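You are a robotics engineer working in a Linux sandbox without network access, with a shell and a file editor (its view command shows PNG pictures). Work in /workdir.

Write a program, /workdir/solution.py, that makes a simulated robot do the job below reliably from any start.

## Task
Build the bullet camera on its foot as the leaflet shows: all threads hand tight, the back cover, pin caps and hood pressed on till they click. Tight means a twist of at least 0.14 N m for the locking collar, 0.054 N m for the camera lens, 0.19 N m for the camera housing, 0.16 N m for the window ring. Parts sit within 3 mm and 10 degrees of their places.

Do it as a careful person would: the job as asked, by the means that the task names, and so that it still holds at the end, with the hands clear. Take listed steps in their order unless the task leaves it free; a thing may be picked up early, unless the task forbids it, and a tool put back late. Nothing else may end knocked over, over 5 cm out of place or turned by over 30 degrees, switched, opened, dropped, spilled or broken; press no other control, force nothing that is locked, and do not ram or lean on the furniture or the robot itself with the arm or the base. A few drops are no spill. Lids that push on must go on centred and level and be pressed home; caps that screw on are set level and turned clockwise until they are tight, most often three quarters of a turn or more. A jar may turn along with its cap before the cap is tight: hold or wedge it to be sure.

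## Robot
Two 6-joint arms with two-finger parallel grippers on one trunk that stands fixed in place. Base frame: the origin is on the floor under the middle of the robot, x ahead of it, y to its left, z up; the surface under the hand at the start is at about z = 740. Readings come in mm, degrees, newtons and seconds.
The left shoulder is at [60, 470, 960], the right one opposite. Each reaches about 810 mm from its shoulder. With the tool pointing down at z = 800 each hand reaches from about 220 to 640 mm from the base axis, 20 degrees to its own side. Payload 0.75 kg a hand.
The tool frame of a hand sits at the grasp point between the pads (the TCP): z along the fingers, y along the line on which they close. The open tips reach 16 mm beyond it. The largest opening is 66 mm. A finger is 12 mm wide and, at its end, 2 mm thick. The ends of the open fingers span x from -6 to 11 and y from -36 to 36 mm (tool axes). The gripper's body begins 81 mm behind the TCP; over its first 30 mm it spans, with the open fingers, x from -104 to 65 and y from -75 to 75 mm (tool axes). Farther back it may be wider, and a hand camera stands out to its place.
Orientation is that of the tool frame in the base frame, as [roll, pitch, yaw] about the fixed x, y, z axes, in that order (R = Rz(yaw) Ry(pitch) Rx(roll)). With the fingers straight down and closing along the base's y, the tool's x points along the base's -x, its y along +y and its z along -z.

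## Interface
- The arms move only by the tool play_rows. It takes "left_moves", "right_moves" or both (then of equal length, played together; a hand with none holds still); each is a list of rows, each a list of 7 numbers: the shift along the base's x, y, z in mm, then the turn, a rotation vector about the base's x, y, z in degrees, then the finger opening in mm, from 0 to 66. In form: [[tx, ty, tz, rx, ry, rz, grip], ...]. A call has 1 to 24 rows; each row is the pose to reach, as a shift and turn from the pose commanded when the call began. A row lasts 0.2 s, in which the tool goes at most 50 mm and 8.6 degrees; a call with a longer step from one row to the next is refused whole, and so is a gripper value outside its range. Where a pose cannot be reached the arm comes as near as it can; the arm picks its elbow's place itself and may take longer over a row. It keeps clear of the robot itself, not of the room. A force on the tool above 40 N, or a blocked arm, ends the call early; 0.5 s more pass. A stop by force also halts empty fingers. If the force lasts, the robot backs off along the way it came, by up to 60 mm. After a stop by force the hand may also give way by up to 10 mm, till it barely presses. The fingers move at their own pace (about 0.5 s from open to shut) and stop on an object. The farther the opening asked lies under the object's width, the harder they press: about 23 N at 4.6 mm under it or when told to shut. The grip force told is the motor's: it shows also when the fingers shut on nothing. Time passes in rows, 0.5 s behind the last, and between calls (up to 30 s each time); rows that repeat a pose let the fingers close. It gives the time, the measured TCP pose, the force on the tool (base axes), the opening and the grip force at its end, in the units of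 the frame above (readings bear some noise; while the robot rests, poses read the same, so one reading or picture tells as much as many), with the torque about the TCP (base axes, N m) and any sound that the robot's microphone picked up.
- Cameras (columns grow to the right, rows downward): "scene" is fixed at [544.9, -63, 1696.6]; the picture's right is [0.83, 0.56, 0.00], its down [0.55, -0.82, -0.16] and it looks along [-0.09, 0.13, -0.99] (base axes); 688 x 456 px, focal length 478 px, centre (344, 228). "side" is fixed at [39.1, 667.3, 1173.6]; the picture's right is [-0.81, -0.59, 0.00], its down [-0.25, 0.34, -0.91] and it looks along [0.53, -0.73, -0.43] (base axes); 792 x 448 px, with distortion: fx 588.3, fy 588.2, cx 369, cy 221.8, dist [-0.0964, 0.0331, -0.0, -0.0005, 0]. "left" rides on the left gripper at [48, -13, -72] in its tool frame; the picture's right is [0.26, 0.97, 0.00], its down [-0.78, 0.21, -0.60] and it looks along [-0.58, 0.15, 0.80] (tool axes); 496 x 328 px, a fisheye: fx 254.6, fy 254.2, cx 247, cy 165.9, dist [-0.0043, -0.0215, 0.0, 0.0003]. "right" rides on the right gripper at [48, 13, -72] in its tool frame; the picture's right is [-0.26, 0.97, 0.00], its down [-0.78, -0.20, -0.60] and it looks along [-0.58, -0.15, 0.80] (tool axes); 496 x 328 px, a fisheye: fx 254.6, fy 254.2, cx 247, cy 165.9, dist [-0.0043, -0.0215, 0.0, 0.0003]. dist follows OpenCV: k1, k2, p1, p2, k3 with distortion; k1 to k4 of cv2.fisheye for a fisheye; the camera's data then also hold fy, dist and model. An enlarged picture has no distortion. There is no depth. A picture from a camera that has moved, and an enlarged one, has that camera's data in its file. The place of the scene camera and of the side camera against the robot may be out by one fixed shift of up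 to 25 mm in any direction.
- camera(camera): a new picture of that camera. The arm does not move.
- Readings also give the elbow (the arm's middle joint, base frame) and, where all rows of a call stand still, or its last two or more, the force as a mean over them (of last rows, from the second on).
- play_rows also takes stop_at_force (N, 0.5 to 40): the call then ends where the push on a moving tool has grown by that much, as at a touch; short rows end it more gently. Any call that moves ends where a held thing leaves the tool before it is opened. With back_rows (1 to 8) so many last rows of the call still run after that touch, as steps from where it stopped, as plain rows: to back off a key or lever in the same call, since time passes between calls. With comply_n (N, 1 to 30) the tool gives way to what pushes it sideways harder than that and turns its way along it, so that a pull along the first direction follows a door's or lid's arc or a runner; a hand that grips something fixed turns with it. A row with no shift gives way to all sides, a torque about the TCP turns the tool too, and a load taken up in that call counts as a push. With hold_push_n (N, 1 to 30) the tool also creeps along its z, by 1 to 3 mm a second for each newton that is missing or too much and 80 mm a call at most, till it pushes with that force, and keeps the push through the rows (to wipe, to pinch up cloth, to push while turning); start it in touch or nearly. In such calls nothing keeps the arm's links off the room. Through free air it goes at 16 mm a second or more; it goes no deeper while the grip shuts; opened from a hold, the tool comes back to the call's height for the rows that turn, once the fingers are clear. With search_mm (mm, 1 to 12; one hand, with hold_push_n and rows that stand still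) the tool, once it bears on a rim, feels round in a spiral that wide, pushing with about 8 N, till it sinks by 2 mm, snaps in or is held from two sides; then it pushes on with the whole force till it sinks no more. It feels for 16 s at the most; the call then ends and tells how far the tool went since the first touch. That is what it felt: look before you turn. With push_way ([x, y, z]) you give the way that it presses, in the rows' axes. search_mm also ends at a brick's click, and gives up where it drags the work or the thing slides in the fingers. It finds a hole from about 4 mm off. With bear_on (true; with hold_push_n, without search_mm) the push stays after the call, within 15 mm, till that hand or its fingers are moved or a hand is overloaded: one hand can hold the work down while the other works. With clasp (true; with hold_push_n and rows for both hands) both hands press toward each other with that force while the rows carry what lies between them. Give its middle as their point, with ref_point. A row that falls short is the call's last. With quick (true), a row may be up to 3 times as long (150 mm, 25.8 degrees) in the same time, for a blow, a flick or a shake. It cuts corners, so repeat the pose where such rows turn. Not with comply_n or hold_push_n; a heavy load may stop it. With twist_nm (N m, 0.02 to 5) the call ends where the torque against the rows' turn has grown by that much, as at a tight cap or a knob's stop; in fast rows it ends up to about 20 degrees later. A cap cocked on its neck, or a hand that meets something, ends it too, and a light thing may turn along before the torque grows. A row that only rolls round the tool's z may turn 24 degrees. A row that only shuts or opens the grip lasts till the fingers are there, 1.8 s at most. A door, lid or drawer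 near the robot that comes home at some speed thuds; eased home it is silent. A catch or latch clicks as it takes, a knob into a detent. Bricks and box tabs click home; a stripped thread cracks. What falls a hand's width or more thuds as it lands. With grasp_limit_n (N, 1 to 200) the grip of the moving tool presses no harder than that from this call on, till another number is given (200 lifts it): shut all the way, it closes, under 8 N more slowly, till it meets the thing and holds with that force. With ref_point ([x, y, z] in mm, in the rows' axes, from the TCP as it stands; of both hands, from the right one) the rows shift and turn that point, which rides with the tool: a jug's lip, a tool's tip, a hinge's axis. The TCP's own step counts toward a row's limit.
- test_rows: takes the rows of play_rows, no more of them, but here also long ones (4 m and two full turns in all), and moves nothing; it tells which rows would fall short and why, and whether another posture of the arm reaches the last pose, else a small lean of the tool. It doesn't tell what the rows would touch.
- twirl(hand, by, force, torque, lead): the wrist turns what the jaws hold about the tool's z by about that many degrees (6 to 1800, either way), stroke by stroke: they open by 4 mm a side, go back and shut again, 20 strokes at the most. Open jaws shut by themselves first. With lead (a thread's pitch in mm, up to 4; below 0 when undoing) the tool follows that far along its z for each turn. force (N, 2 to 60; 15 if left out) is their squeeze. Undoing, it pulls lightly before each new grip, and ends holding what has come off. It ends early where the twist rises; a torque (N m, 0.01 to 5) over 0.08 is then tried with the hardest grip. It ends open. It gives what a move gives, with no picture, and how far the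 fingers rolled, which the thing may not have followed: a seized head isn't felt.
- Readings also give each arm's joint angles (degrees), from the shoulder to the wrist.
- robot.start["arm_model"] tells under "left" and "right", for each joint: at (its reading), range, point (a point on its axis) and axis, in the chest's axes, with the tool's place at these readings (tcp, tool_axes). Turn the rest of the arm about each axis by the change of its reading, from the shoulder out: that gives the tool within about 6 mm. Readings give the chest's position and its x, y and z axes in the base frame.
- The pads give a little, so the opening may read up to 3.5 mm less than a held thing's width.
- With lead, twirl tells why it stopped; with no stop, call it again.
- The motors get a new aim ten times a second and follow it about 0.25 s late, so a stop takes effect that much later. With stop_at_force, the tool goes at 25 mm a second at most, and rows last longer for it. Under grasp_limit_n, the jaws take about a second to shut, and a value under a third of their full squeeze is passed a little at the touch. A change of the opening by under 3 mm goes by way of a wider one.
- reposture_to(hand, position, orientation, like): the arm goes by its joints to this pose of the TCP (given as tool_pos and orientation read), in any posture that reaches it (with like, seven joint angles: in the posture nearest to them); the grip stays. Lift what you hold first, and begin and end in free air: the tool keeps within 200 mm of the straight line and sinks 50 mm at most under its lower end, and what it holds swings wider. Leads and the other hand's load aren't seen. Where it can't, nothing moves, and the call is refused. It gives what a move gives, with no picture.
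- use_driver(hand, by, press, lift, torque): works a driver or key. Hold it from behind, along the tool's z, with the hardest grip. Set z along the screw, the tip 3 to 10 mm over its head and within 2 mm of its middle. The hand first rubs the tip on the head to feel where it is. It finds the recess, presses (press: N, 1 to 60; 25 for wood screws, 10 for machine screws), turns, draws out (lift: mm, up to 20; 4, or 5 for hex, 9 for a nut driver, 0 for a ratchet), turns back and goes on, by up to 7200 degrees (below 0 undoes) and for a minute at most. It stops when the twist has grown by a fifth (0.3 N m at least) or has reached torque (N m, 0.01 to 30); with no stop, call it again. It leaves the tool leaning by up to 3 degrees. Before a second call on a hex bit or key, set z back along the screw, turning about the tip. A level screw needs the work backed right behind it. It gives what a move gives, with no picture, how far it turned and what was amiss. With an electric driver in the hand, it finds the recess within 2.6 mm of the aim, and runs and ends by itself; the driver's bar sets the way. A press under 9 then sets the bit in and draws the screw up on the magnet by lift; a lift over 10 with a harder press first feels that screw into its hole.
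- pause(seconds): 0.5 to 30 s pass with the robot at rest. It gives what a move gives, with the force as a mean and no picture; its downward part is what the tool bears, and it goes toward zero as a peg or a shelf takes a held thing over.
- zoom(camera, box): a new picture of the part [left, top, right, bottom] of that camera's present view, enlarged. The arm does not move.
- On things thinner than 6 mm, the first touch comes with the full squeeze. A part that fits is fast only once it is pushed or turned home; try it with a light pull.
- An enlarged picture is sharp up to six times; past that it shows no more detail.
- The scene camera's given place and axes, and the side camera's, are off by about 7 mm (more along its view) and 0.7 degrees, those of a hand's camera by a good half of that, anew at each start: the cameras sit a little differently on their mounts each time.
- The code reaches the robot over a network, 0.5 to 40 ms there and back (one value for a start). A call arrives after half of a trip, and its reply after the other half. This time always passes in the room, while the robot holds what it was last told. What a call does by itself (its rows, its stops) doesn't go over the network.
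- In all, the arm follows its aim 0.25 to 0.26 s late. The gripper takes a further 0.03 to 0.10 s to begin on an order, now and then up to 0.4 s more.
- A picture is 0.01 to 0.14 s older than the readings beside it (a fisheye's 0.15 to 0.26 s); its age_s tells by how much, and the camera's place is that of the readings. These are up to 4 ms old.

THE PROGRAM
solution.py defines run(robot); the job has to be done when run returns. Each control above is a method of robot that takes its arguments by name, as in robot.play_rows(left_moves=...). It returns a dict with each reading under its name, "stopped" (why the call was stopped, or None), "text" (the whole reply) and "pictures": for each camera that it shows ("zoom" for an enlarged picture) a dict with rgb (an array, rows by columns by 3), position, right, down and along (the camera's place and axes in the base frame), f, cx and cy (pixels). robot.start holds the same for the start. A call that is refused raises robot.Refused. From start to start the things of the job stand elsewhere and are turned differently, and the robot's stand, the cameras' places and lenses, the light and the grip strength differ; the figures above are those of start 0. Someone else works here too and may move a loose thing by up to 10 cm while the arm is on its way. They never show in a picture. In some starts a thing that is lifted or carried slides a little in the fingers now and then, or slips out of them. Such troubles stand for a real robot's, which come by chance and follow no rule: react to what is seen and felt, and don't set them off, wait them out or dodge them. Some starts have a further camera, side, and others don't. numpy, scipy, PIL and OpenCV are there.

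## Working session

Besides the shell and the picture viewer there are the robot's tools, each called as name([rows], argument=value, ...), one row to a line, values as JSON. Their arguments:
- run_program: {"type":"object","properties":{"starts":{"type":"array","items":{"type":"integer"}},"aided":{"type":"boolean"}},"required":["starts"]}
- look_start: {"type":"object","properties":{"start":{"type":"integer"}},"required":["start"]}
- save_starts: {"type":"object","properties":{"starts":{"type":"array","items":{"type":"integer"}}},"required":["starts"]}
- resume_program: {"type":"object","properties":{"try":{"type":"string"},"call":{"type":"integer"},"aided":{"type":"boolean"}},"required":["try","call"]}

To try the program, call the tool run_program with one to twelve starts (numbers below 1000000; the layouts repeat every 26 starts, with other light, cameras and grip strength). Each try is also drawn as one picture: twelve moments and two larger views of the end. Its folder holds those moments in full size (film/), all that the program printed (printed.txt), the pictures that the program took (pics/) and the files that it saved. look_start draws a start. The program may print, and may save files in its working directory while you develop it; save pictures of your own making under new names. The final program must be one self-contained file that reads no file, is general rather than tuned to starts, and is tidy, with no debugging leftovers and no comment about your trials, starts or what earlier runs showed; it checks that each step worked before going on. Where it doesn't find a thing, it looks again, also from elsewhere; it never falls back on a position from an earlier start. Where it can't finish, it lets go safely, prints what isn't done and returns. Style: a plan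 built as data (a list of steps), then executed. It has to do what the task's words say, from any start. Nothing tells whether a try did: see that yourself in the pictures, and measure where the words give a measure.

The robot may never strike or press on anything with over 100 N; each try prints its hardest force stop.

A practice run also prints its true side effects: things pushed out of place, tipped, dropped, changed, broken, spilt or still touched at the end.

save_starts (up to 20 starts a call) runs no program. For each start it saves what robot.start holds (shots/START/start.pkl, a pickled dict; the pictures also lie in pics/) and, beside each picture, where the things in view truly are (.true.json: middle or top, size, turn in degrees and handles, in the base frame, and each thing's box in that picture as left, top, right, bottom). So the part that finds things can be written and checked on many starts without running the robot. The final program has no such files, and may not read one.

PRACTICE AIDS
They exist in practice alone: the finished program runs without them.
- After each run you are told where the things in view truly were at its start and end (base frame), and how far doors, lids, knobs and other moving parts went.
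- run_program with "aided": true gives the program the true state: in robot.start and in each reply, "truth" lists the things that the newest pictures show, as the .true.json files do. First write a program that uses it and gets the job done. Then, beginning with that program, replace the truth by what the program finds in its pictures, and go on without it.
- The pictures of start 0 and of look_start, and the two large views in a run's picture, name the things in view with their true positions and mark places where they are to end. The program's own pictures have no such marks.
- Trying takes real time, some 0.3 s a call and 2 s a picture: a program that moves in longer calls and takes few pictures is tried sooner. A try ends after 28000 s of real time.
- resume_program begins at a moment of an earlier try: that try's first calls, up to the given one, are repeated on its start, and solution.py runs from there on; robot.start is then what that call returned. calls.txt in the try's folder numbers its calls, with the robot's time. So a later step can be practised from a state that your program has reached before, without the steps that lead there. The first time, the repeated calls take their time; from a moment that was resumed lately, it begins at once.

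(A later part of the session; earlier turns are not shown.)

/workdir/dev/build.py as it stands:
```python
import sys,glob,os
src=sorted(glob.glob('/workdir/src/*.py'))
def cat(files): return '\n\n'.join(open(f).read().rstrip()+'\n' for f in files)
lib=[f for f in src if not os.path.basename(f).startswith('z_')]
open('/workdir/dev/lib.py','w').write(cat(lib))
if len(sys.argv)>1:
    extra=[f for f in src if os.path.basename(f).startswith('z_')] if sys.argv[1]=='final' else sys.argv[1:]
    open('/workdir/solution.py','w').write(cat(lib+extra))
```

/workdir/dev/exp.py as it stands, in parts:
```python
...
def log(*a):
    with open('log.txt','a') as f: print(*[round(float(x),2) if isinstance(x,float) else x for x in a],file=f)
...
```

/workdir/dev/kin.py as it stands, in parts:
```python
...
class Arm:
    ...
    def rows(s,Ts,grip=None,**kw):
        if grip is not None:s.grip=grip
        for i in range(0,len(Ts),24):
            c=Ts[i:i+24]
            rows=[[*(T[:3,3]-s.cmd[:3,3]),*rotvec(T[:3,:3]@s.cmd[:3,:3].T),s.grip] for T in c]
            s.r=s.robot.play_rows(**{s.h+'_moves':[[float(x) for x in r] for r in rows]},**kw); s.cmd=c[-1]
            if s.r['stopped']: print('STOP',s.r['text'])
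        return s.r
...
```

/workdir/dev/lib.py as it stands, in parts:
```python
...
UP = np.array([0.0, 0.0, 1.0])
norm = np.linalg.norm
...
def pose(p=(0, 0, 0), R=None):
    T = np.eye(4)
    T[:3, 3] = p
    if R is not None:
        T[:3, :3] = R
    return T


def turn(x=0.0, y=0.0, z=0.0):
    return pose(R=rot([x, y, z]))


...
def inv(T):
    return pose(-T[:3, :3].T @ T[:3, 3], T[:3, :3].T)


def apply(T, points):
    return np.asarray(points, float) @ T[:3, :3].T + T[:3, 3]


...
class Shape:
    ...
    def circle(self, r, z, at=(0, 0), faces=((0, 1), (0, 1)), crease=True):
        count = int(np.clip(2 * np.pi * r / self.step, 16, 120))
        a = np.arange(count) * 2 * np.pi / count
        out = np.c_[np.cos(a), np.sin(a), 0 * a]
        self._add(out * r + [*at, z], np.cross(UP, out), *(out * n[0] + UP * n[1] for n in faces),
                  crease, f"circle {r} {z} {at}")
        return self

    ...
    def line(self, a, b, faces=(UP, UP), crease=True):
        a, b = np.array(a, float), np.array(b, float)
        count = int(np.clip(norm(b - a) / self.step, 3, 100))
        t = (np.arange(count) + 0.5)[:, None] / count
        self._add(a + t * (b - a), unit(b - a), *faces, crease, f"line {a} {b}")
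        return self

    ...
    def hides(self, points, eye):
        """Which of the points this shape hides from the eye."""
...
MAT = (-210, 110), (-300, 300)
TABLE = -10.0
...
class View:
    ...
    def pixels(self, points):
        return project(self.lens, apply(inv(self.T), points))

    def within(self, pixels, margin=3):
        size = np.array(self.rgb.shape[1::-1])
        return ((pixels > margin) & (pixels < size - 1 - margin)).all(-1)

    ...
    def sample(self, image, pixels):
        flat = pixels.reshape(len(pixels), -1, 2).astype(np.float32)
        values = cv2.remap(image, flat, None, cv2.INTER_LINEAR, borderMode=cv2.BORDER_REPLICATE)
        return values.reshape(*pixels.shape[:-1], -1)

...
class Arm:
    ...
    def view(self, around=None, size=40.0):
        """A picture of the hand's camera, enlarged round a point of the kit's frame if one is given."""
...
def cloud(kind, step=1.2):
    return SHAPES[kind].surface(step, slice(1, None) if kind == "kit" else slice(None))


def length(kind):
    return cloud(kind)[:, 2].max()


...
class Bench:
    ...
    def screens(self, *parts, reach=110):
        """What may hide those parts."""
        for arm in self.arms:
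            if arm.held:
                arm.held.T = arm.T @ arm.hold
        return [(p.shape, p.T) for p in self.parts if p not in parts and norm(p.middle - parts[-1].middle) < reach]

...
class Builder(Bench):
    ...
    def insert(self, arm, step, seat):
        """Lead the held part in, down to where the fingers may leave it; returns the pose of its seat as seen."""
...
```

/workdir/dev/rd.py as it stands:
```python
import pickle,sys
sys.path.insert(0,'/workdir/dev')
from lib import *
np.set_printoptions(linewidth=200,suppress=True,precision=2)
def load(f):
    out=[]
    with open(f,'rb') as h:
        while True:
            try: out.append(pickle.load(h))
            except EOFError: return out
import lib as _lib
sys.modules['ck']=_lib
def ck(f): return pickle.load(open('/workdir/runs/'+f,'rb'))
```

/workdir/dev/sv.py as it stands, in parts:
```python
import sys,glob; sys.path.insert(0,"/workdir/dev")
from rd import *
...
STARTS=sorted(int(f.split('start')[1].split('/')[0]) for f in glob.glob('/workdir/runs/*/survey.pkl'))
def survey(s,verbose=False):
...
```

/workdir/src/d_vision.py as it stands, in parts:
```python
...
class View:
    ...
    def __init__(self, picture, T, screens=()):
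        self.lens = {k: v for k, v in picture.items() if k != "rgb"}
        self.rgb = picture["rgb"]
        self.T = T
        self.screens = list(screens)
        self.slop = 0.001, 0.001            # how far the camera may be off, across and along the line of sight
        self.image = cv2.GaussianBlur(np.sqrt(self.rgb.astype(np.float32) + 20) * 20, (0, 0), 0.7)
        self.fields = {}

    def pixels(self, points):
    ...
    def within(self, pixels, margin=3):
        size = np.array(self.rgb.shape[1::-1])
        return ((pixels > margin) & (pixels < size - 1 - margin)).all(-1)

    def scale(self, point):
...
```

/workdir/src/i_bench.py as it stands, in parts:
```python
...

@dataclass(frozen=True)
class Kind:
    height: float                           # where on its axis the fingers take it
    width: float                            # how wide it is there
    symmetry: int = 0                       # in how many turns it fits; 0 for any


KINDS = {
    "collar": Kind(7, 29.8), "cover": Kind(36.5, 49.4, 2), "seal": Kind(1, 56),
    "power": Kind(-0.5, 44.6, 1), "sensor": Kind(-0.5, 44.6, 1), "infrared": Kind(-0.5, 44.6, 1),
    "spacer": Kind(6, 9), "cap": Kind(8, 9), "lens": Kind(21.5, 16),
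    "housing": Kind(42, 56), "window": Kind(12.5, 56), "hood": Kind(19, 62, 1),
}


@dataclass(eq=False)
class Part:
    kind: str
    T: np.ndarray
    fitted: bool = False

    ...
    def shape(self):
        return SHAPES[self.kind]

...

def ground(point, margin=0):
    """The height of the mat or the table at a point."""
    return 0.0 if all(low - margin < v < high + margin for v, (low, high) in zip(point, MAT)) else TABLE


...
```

View /tmp/a.png

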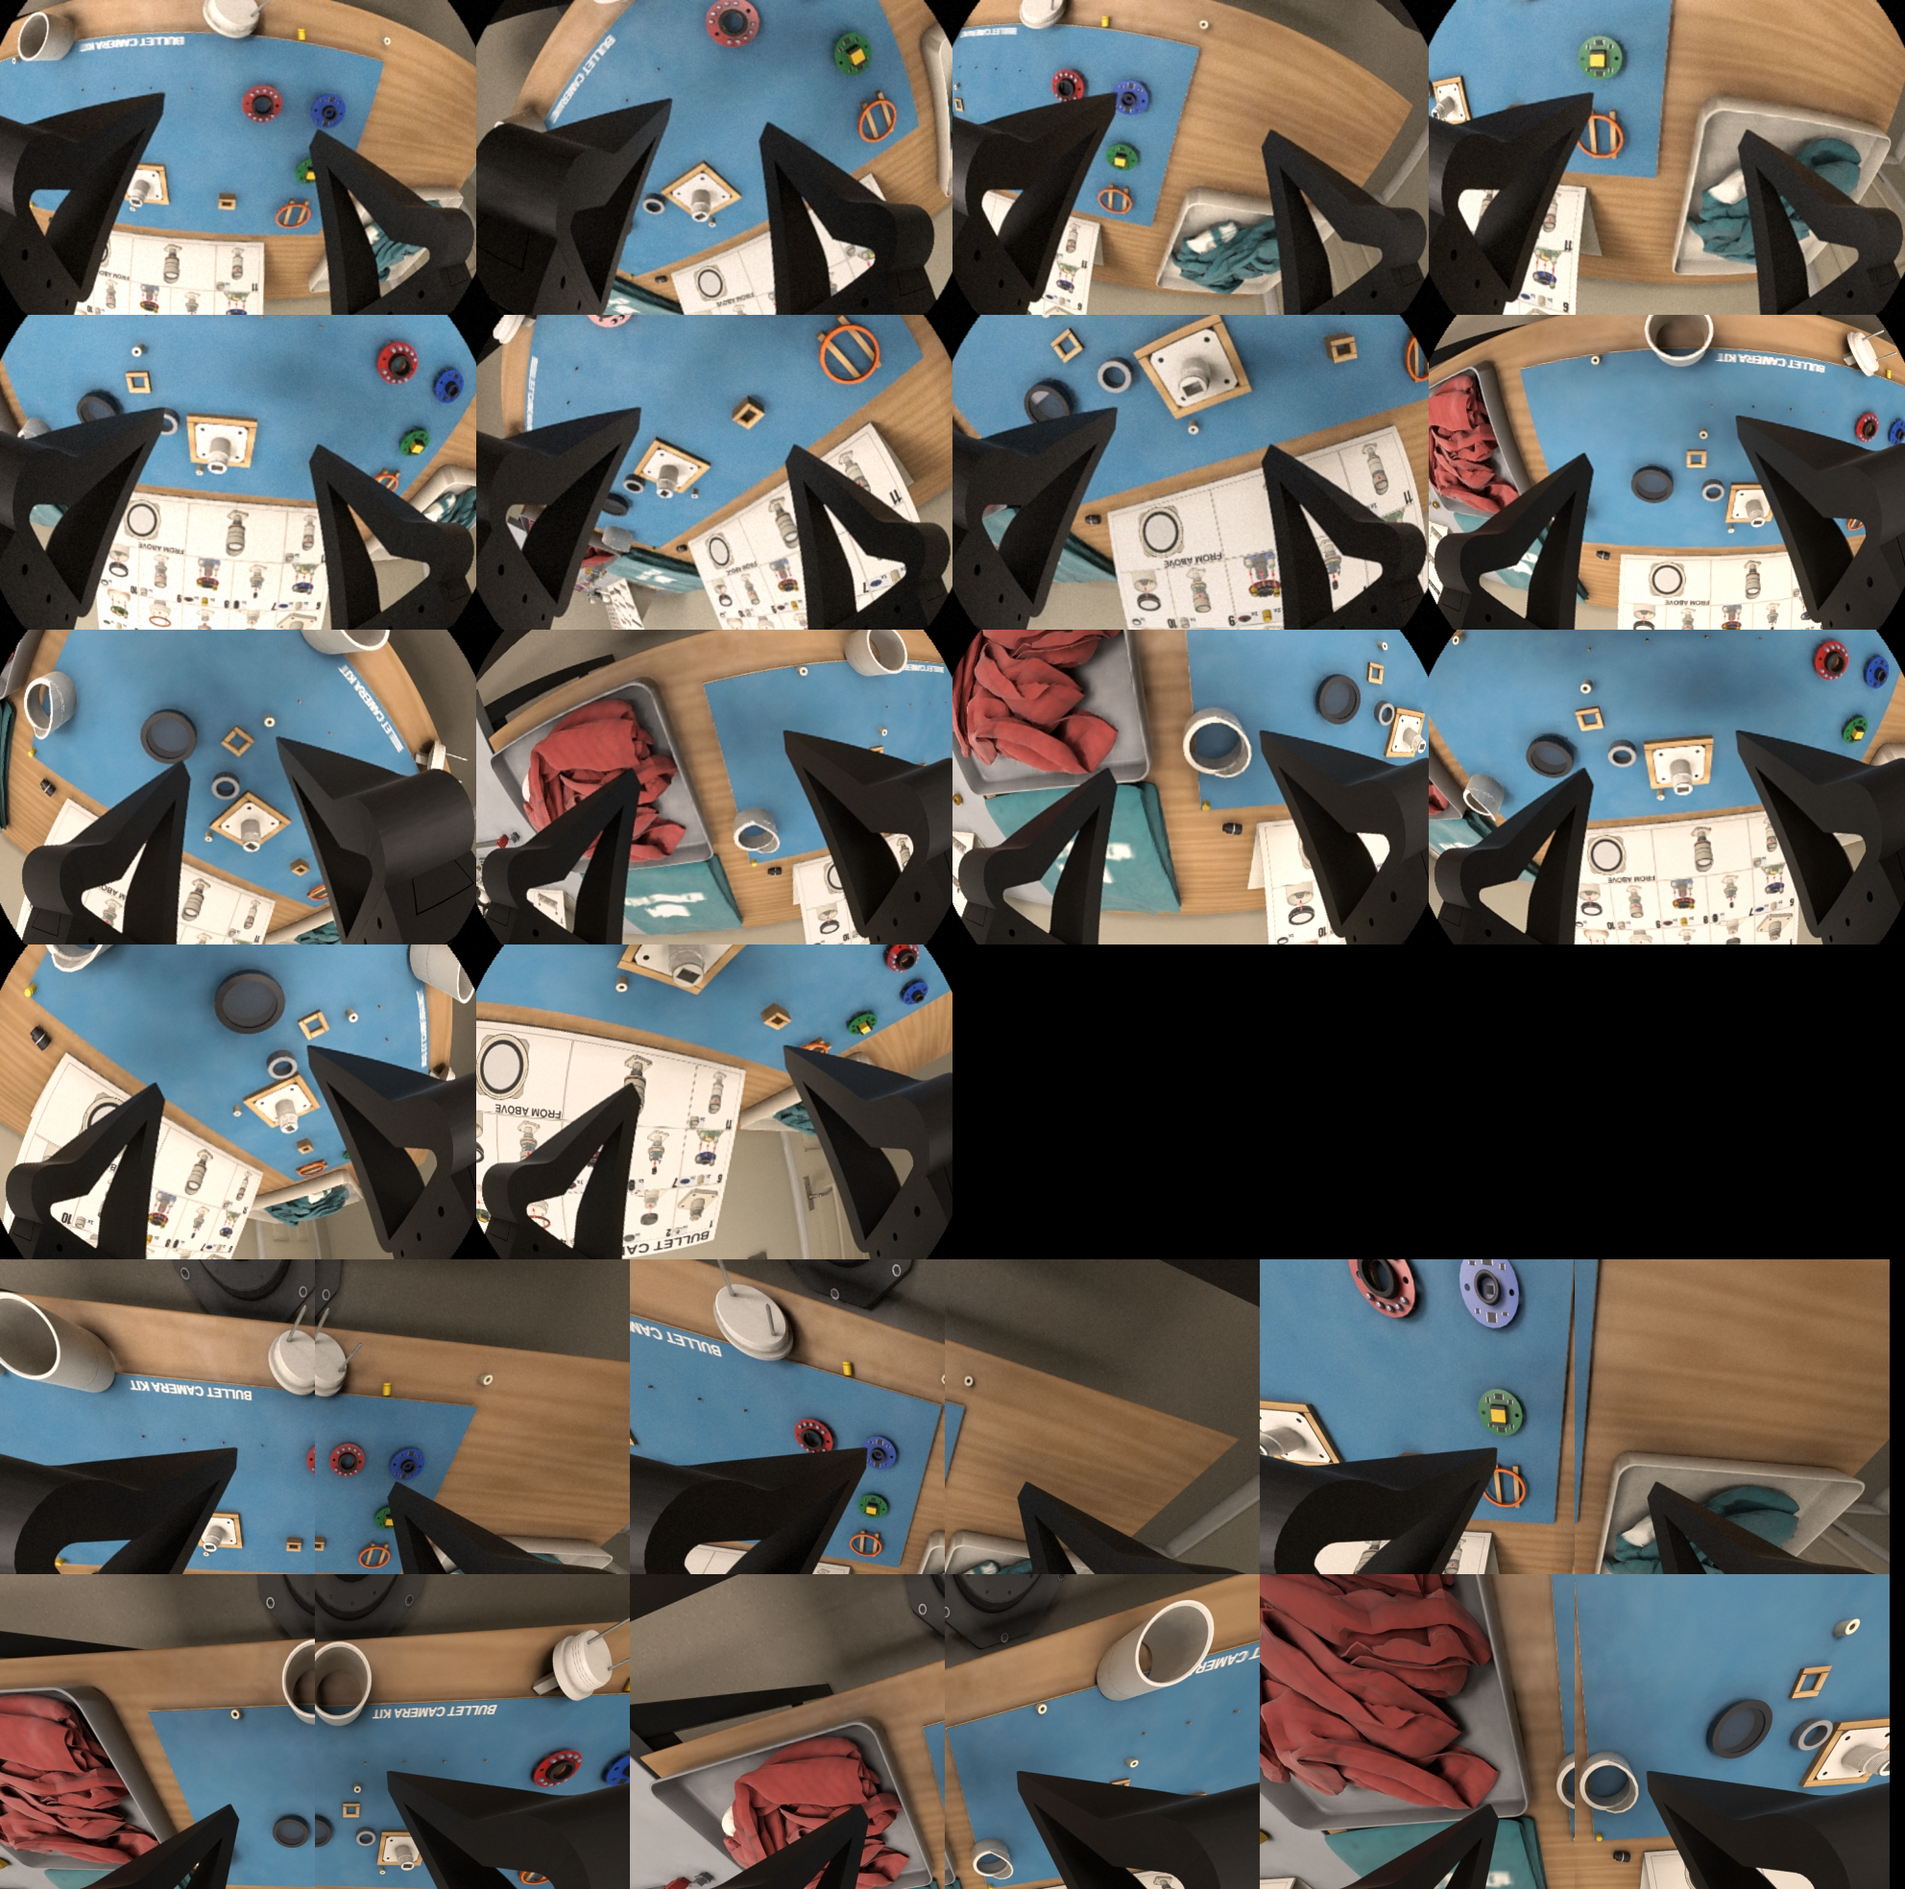

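```bash
cd /workdir; cat > dev/col1.py <<'E'
import sys; sys.path.insert(0,"/workdir/dev")
from sv import *
D={}
for s in STARTS:
    vs,tr=survey(s); out=[]
    for v in vs:
        if v.name not in('left','right'): continue
        c=v.rgb[::3,::3].reshape(-1,3)+10.; r,g,b=c.T
        m=np.median(c[(b>1.3*r)&(b>1.1*g)&(b>80)],0); w=np.median(c[(r>1.5*b)&(r>90)&(g>1.15*b)&(g>.6*r)],0); out.append(np.r_[m,w])
        gain=np.array([80,145,190])/m
        for k,cen,t,y in tr:
            if t>3: continue
            T=pose(cen-UP*length(k)/2)@turn(z=y); P=apply(T,cloud(k,3)); P=P+(cen-P)*0.0
            if k in('spacer','cap','lens'): P=cen+(P-cen)*.5
            u=v.pixels(P); ok=v.within(u,20)
            if ok.mean()<1: continue
            sc,at=v.screens[0]
            if sc.hides(apply(inv(at),P[::7]),apply(inv(at),v.T[:3,3])).any(): continue
            D.setdefault(k,[]).append(((v.sample(v.rgb,u)+10.)*gain)[np.random.randint(0,len(P),40)])
        g=np.array([(x,y,0) for x in range(-200,100,20) for y in range(-290,290,20)]+[(x,y,-10) for x in (-250,-240,-230,125,135) for y in range(-290,290,10)],float); u=v.pixels(g); ok=v.within(u,20)&~v.screens[0][0].hides(apply(inv(v.screens[0][1]),g),apply(inv(v.screens[0][1]),v.T[:3,3]))
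        for k,z in(('mat',0),('wood',-10)):
            if (ok&(g[:,2]==z)).any(): D.setdefault(k,[]).append((v.sample(v.rgb,u[ok&(g[:,2]==z)])+10.)*gain)
    out=np.array(out); print(s,'L',out[:7].mean(0).round(),out[:7,2].std().round(),'R',out[7:].mean(0).round(),out[7:,2].std().round())
ims=[]
for k,L in D.items():
    c=np.vstack(L); c=c[np.random.randint(0,len(c),3000)]; l=np.log(c); a=l[:,0]-l[:,2]; b=l[:,1]-(l[:,0]+l[:,2])/2
    im=np.full((480,270,3),128,np.uint8)
    for x in(-1,0,1,2): cv2.line(im,(int(110+x*60),0),(int(110+x*60),480),(0,0,0))
    for y in(-.5,0,.5,1): cv2.line(im,(0,int(150-y*120)),(270,int(150-y*120)),(0,0,0))
    for y in(50,100,200): cv2.line(im,(0,int(480-y*.7)),(270,int(480-y*.7)),(0,0,0))
    for x,y,cc in zip(a,b,c):
        col=tuple(int(t) for t in np.clip(cc[::-1],0,255)); cv2.circle(im,(int(110+x*60),int(150-y*120)),1,col,-1); cv2.circle(im,(int(110+x*60),int(480-cc.max()*.7)),1,col,-1)
    cv2.putText(im,k,(2,14),0,.55,(255,255,255)); ims.append(im)
cv2.imwrite('/tmp/a.png',np.vstack([np.hstack(ims[:7]),np.hstack(ims[7:14])]))
E
python dev/col1.py
```

```text
26 L [104. 149. 180. 178. 139. 101.] 9.0 R [102. 145. 167. 186. 144. 101.] 7.0
27 L [108. 154. 178. 185. 145. 101.] 7.0 R [107. 159. 190. 198. 160. 116.] 11.0
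29 L [ 99. 153. 182. 165. 138.  98.] 7.0 R [102. 155. 183. 186. 152. 109.] 9.0
30 L [110. 156. 183. 188. 146. 103.] 9.0 R [108. 155. 180. 196. 152. 108.] 5.0
32 L [102. 153. 181. 168. 135.  96.] 11.0 R [103. 155. 187. 192. 157. 114.] 6.0
33 L [ 90. 139. 168. 150. 124.  90.] 7.0 R [106. 159. 190. 191. 156. 113.] 5.0
34 L [109. 164. 197. 179. 146. 105.] 18.0 R [ 99. 148. 177. 186. 151. 109.] 5.0
36 L [104. 153. 184. 182. 145. 105.] 8.0 R [101. 150. 176. 189. 151. 107.] 6.0
37 L [113. 171. 205. 199. 163. 118.] 13.0 R [ 98. 143. 169. 187. 148. 106.] 8.0
38 L [113. 160. 186. 199. 155. 108.] 13.0 R [108. 163. 193. 200. 165. 119.] 5.0
39 L [103. 153. 181. 179. 145. 104.] 11.0 R [123. 185. 223. 232. 188. 137.] 12.0
40 L [109. 158. 186. 177. 140.  98.] 12.0 R [105. 156. 179. 191. 154. 108.] 9.0
```

View /tmp/a.png

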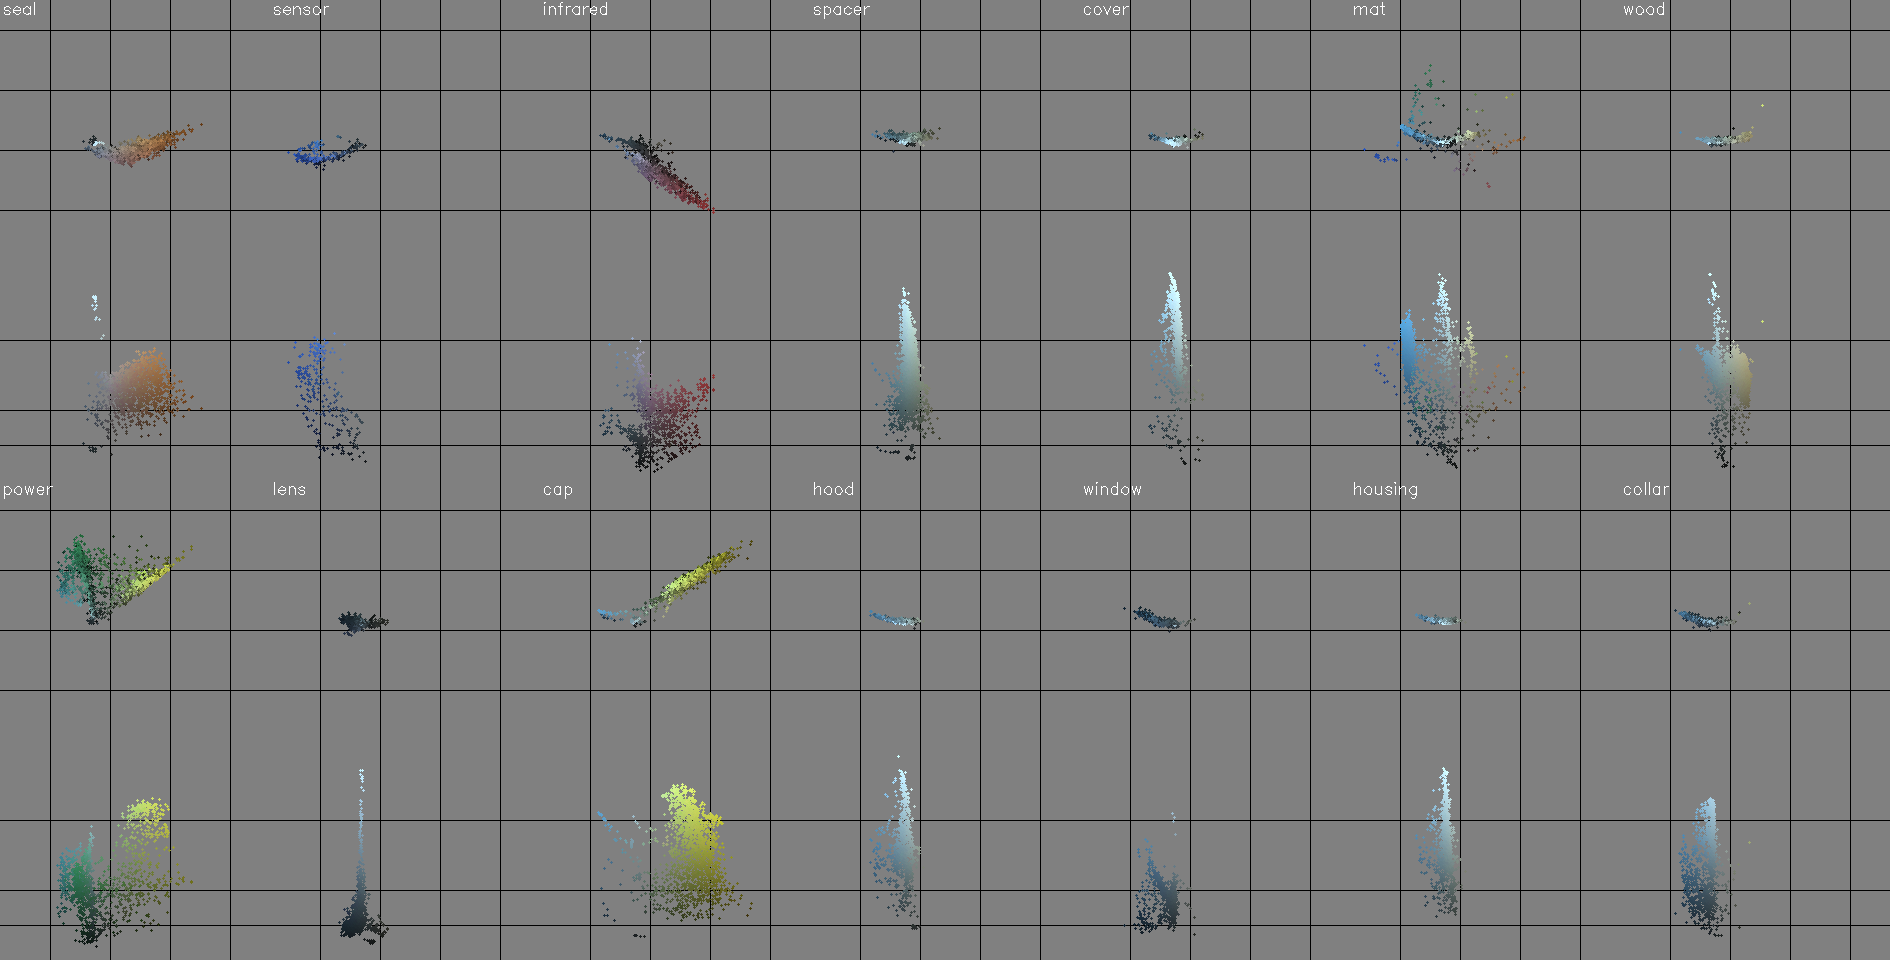

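```bash
cd /workdir; cat >> src/j_seeing.py <<'E'


PALETTE = {
    "mat": [(105, 155, 183), (68, 106, 130)], "wood": [(185, 147, 104), (125, 96, 64)],
    "white": [(235, 230, 215), (150, 146, 135), (150, 168, 175)], "dark": [(35, 37, 38), (72, 74, 74), (58, 72, 84)],
    "yellow": [(220, 195, 70), (140, 115, 30)], "orange": [(220, 130, 70), (150, 80, 40)],
    "red": [(160, 60, 62), (200, 125, 130)], "green": [(60, 130, 70), (120, 165, 120)],
    "blue": [(50, 70, 150), (120, 128, 195)],
}
COLOURS = list(PALETTE)


def tint(rgb):
    r, g, b = np.moveaxis(np.log(rgb, dtype=np.float32), -1, 0)
    return np.stack([r - b, 2.5 * g - 1.25 * (r + b), 0.5 * g], -1)


def colour_map(view):
    """For each pixel, the index of the nearest colour of the palette, with the mat as the light's gauge."""
    rgb = cv2.GaussianBlur(view.rgb + np.float32(10), (0, 0), 0.7)
    r, g, b = np.moveaxis(rgb, -1, 0)
    mat = rgb[(b > 1.4 * r) & (b > 1.05 * g) & (g > 1.2 * r) & (b > 110)]
    if len(mat) > 3000:
        rgb = rgb * (PALETTE["mat"][0] / np.median(mat, 0))
    names, samples = zip(*[(i, sample) for i, name in enumerate(COLOURS) for sample in PALETTE[name]])
    return np.take(names, cdist(tint(rgb).reshape(-1, 3), tint(samples)).argmin(1)).reshape(r.shape)
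E
python dev/build.py; python - <<'E'
import sys; sys.path.insert(0,"/workdir/dev")
from sv import *
pal=np.array([PALETTE[c][0] for c in COLOURS],np.uint8); rows=[]
for s,idx in((30,(0,4,7,12)),(39,(1,7,10,12)),(33,(0,3,7,10))):
    vs,tr=survey(s); f=[v for v in vs if v.name in('left','right')]
    rows.append(np.hstack([pal[colour_map(f[i])] for i in idx]))
cv2.imwrite('/tmp/a.png',np.vstack(rows)[...,::-1])
E
```

```text
(no output)
```

View /tmp/a.png

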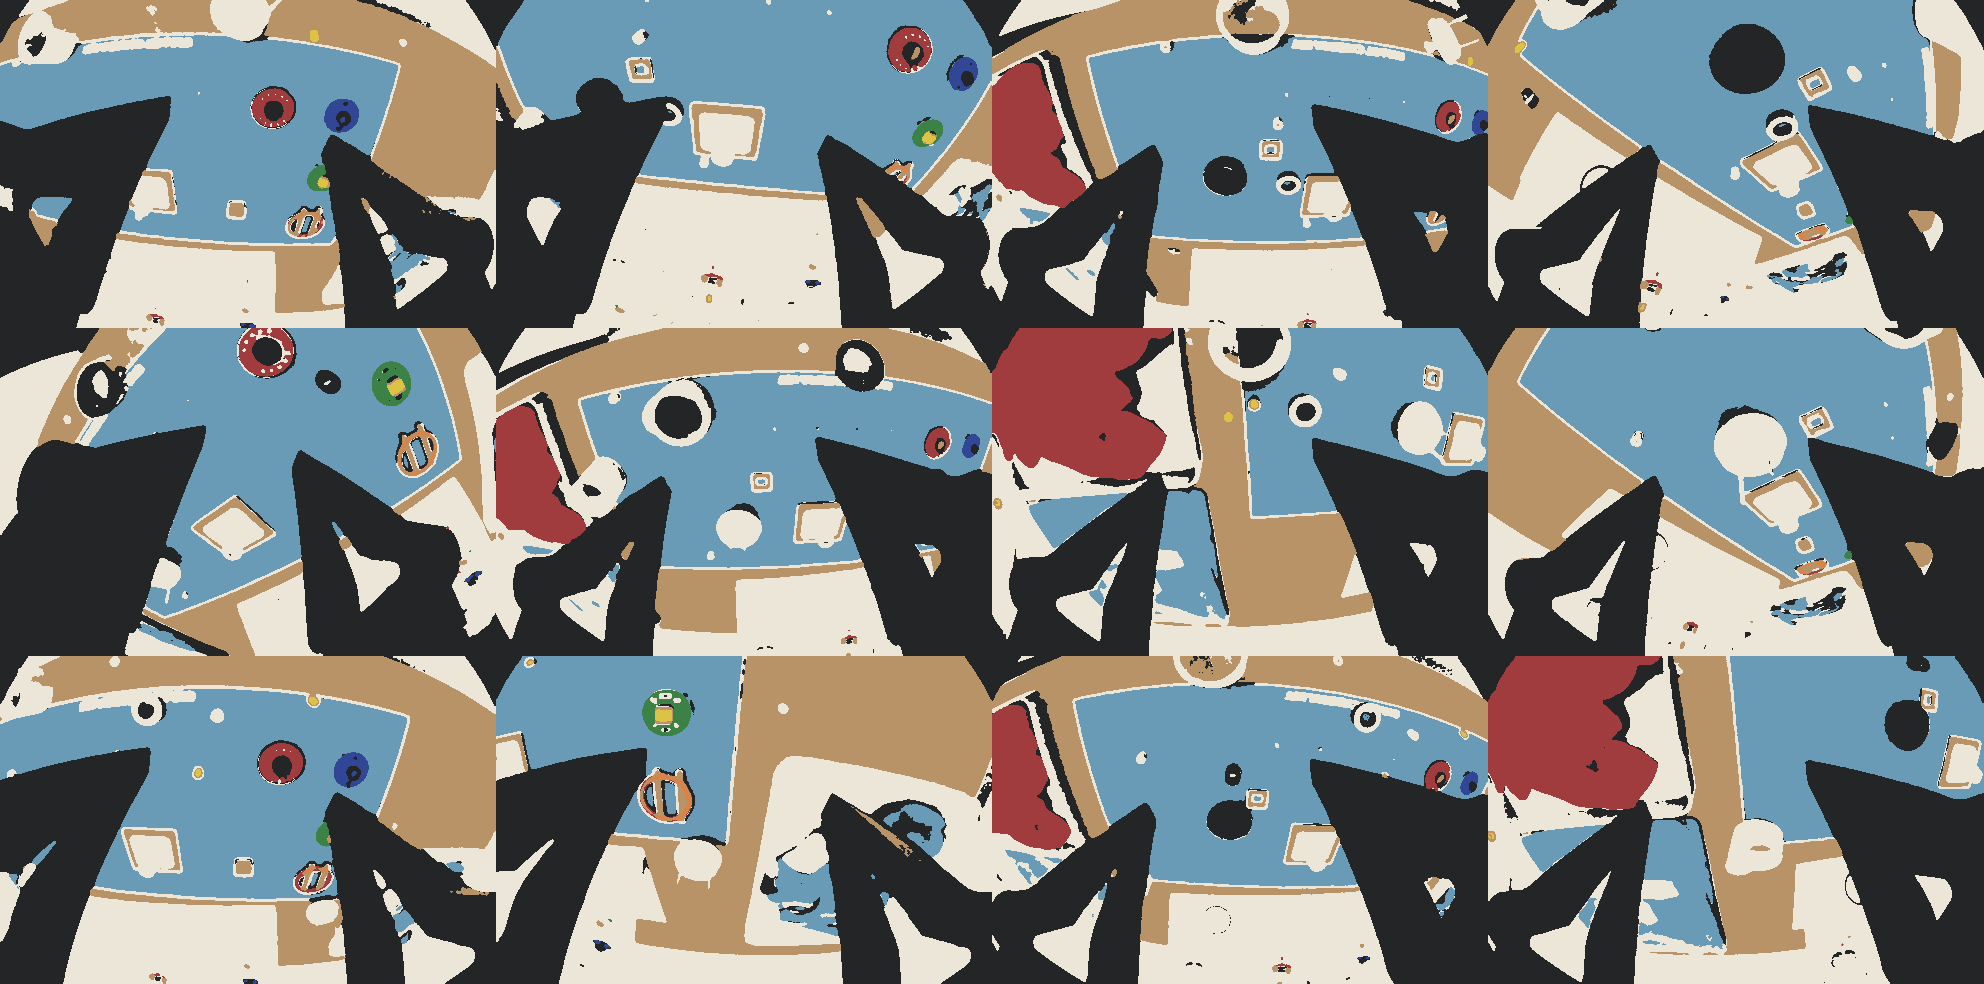

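```bash
cd /workdir; python - <<'E'
import re
p='src/d_vision.py'; s=open(p).read()
s=s.replace("""        return ((pixels > margin) & (pixels < size - 1 - margin)).all(-1)
""","""        lit = norm(pixels - size / 2, axis=-1) < 0.53 * size[0] if self.lens.get("model") == "fisheye" else True
        return lit & ((pixels > margin) & (pixels < size - 1 - margin)).all(-1)

    def shows(self, points):
        \"\"\"Which of the points lie in the picture with no screen before them.\"\"\"
        shown = self.within(self.pixels(points))
        for screen, at in self.screens:
            shown[shown] = ~screen.hides(apply(inv(at), points[shown]), apply(inv(at), self.T[:3, 3]))
        return shown
""")
open(p,'w').write(s)
p='src/i_bench.py'; s=open(p).read()
a=s.index('@dataclass(frozen=True)'); b=s.index('@dataclass(eq=False)')
s=s[:a]+'''@dataclass(frozen=True)
class Kind:
    height: float                           # where on its axis the fingers take it
    width: float                            # how wide it is there
    colours: str
    symmetry: int = 0                       # in how many turns it fits; 0 for any
    count: int = 1
    lying: float = 90                       # how far it is tilted when it has fallen over


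KINDS = {
    "power": Kind(-0.5, 44.6, "green yellow", 1), "sensor": Kind(-0.5, 44.6, "blue", 1),
    "infrared": Kind(-0.5, 44.6, "red", 1), "seal": Kind(1, 56, "orange red"),
    "cover": Kind(36.5, 49.4, "white", 2, lying=112), "housing": Kind(42, 56, "white"), "hood": Kind(19, 62, "white", 1),
    "window": Kind(12.5, 56, "dark"), "lens": Kind(21.5, 16, "dark"), "collar": Kind(7, 29.8, "dark white"),
    "cap": Kind(8.5, 9, "yellow", count=2), "spacer": Kind(7.5, 9, "white", count=4),
}


'''+s[b:]
s=s.replace('''def ground(point, margin=0):
    """The height of the mat or the table at a point."""
    return 0.0 if all(low - margin < v < high + margin for v, (low, high) in zip(point, MAT)) else TABLE
''','''def ground(points, margin=0):
    """The height of the mat or the table at those points."""
    lows, highs = np.transpose(MAT)
    return np.where(((lows - margin < points[..., :2]) & (points[..., :2] < highs + margin)).all(-1), 0.0, TABLE)
''')
open(p,'w').write(s)
E
cat >> src/j_seeing.py <<'E'


GRID = np.dstack(np.meshgrid(np.arange(-276, 232, 2.0), np.arange(-470, 472, 2.0), [0], indexing="ij"))[..., 0] \
    if False else np.stack(np.meshgrid(np.arange(-276, 232, 2.0), np.arange(-470, 472, 2.0), 0, indexing="ij"), -1)[:, :, 0]


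def disc(radius):
    return cv2.getStructuringElement(cv2.MORPH_ELLIPSE, (2 * int(radius / 2) + 1,) * 2)


def colour_shares(views, height):
    """For each place of the grid, at that height over the ground: the share of the pictures that show each colour."""
    points = GRID + UP * (ground(GRID) + height)[..., None]
    votes = np.zeros((*GRID.shape[:2], len(COLOURS)), np.float32)
    for view in views:
        if view.colours is None:
            view.colours = colour_map(view)
        shown = cv2.resize(np.uint8(view.shows(points[1::3, 1::3])), GRID.shape[1::-1], interpolation=cv2.INTER_NEAREST)
        pixels = view.pixels(points)
        i, j = np.nonzero(cv2.erode(shown, disc(4)) & view.within(pixels))
        u, v = np.rint(pixels[i, j]).astype(int).T
        votes[i, j, view.colours[v, u]] += (200 / norm(points[i, j] - view.T[:3, 3], axis=1)) ** 2
    return votes / (votes.sum(2, keepdims=True) + 0.05)


def seeds(kind, shares, taken):
    """The likeliest places for a part, by its colours, with their scores."""
    radius, scores = KINDS[kind].width / 2, []
    for layer in shares[:1 + (length(kind) > 15) + (length(kind) > 40)]:
        own = layer[..., [COLOURS.index(name) for name in KINDS[kind].colours.split()]].sum(2)
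        inner, outer = (cv2.filter2D(own, -1, np.float32(disc(r))) for r in (radius, 1.2 * radius + 7))
        areas = [disc(r).sum() for r in (radius, 1.2 * radius + 7)]
        scores.append(inner / areas[0] - 0.8 * (outer - inner) / (areas[1] - areas[0]))
    scores = np.max(scores, 0) * ~taken
    peaks = np.argwhere((scores >= cv2.dilate(scores, disc(radius + 6))) & (scores > 0.12))
    return sorted(((scores[i, j], GRID[i, j]) for i, j in peaks), key=lambda seed: -seed[0])
E
python - <<'E'
p='/workdir/src/j_seeing.py'; s=open(p).read()
a=s.index('GRID = np.dstack'); b=s.index('np.stack(np.meshgrid(np.arange(-276')
s=s[:a]+'GRID = '+s[b:]; open(p,'w').write(s)
p='/workdir/src/d_vision.py'; s=open(p).read(); s=s.replace("        self.fields = {}\n","        self.fields, self.colours = {}, None\n"); open(p,'w').write(s)
E
python dev/build.py; python - <<'E'
import sys; sys.path.insert(0,"/workdir/dev")
from sv import *
import time
pal=np.array([PALETTE[c][0] for c in COLOURS],np.float32); rows=[]
for s in STARTS:
    vs,tr=survey(s); f=[v for v in vs if v.name in('left','right')]; t=time.time()
    sh=[colour_shares(f,h) for h in(5,15,32)]; t=time.time()-t
    if s in(30,39,33): rows.append(np.hstack([(x@pal)[::-1,::-1] for x in sh]))
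    out=[]
    for k in KINDS:
        S=seeds(k,sh,np.zeros(GRID.shape[:2],bool))
        for kk,c,tl,y in tr:
            if kk==k:
                d=[norm((p-c)[:2]) for _,p in S]; i=int(np.argmin(d))
                if i>KINDS[k].count or d[i]>5 or S[i][0]<.3: out.append(f'{k} #{i} {S[i][0]:.2f} d{d[i]:.0f}')
    print(s,len(tr),'%.1fs'%t,' | '.join(out))
cv2.imwrite('/tmp/a.png',np.vstack(rows)[...,::-1])
E
```

```text
26 16 2.3s seal #18 0.15 d3 | cover #0 0.63 d8 | housing #9 0.47 d17 | hood #3 0.57 d5 | lens #2 0.66 d0 | spacer #8 0.58 d2 | spacer #6 0.62 d2
27 16 1.9s seal #15 0.16 d3 | housing #3 0.57 d5 | hood #4 0.56 d7 | collar #3 0.56 d2 | spacer #7 0.64 d1
29 16 1.8s seal #17 0.13 d3 | cover #0 0.61 d5 | housing #2 0.60 d6 | hood #17 0.27 d28 | lens #2 0.64 d1 | spacer #8 0.60 d2 | spacer #125 0.37 d4
30 16 2.0s seal #20 0.15 d3 | cover #0 0.68 d9 | housing #13 0.39 d9 | hood #9 0.42 d9 | lens #6 0.54 d4 | spacer #6 0.61 d3
32 16 2.1s seal #15 0.14 d3 | cover #0 0.58 d6 | housing #3 0.53 d3 | hood #8 0.48 d6 | spacer #10 0.60 d5
33 16 1.9s seal #12 0.18 d3 | housing #13 0.39 d8 | hood #3 0.54 d7 | collar #3 0.56 d4 | spacer #51 0.46 d4
34 16 1.6s seal #13 0.14 d3 | housing #10 0.44 d1 | hood #4 0.49 d24 | lens #2 0.65 d2 | spacer #7 0.61 d3 | spacer #12 0.56 d4 | spacer #11 0.57 d3
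36 16 1.9s seal #14 0.14 d3 | cover #2 0.55 d12 | hood #13 0.40 d38 | collar #2 0.61 d2 | spacer #5 0.65 d2
37 16 2.0s seal #17 0.12 d3 | housing #4 0.52 d4 | hood #11 0.42 d6 | lens #3 0.59 d1 | cap #2 0.22 d1 | spacer #9 0.57 d4 | spacer #15 0.53 d2
38 16 2.1s seal #18 0.14 d3 | cover #2 0.53 d11 | housing #13 0.38 d15 | hood #7 0.48 d25
39 16 2.1s seal #15 0.15 d3 | cover #0 0.59 d8 | housing #9 0.47 d14 | hood #20 0.28 d21 | lens #2 0.70 d0 | spacer #23 0.50 d1 | spacer #10 0.55 d1
40 16 2.0s seal #17 0.13 d3 | housing #18 0.32 d12 | hood #18 0.34 d17 | spacer #8 0.61 d2[ WARN:0@38.493] global loadsave.cpp:1063 imwrite_ Unsupported depth image for selected encoder is fallbacked to CV_8U.
```

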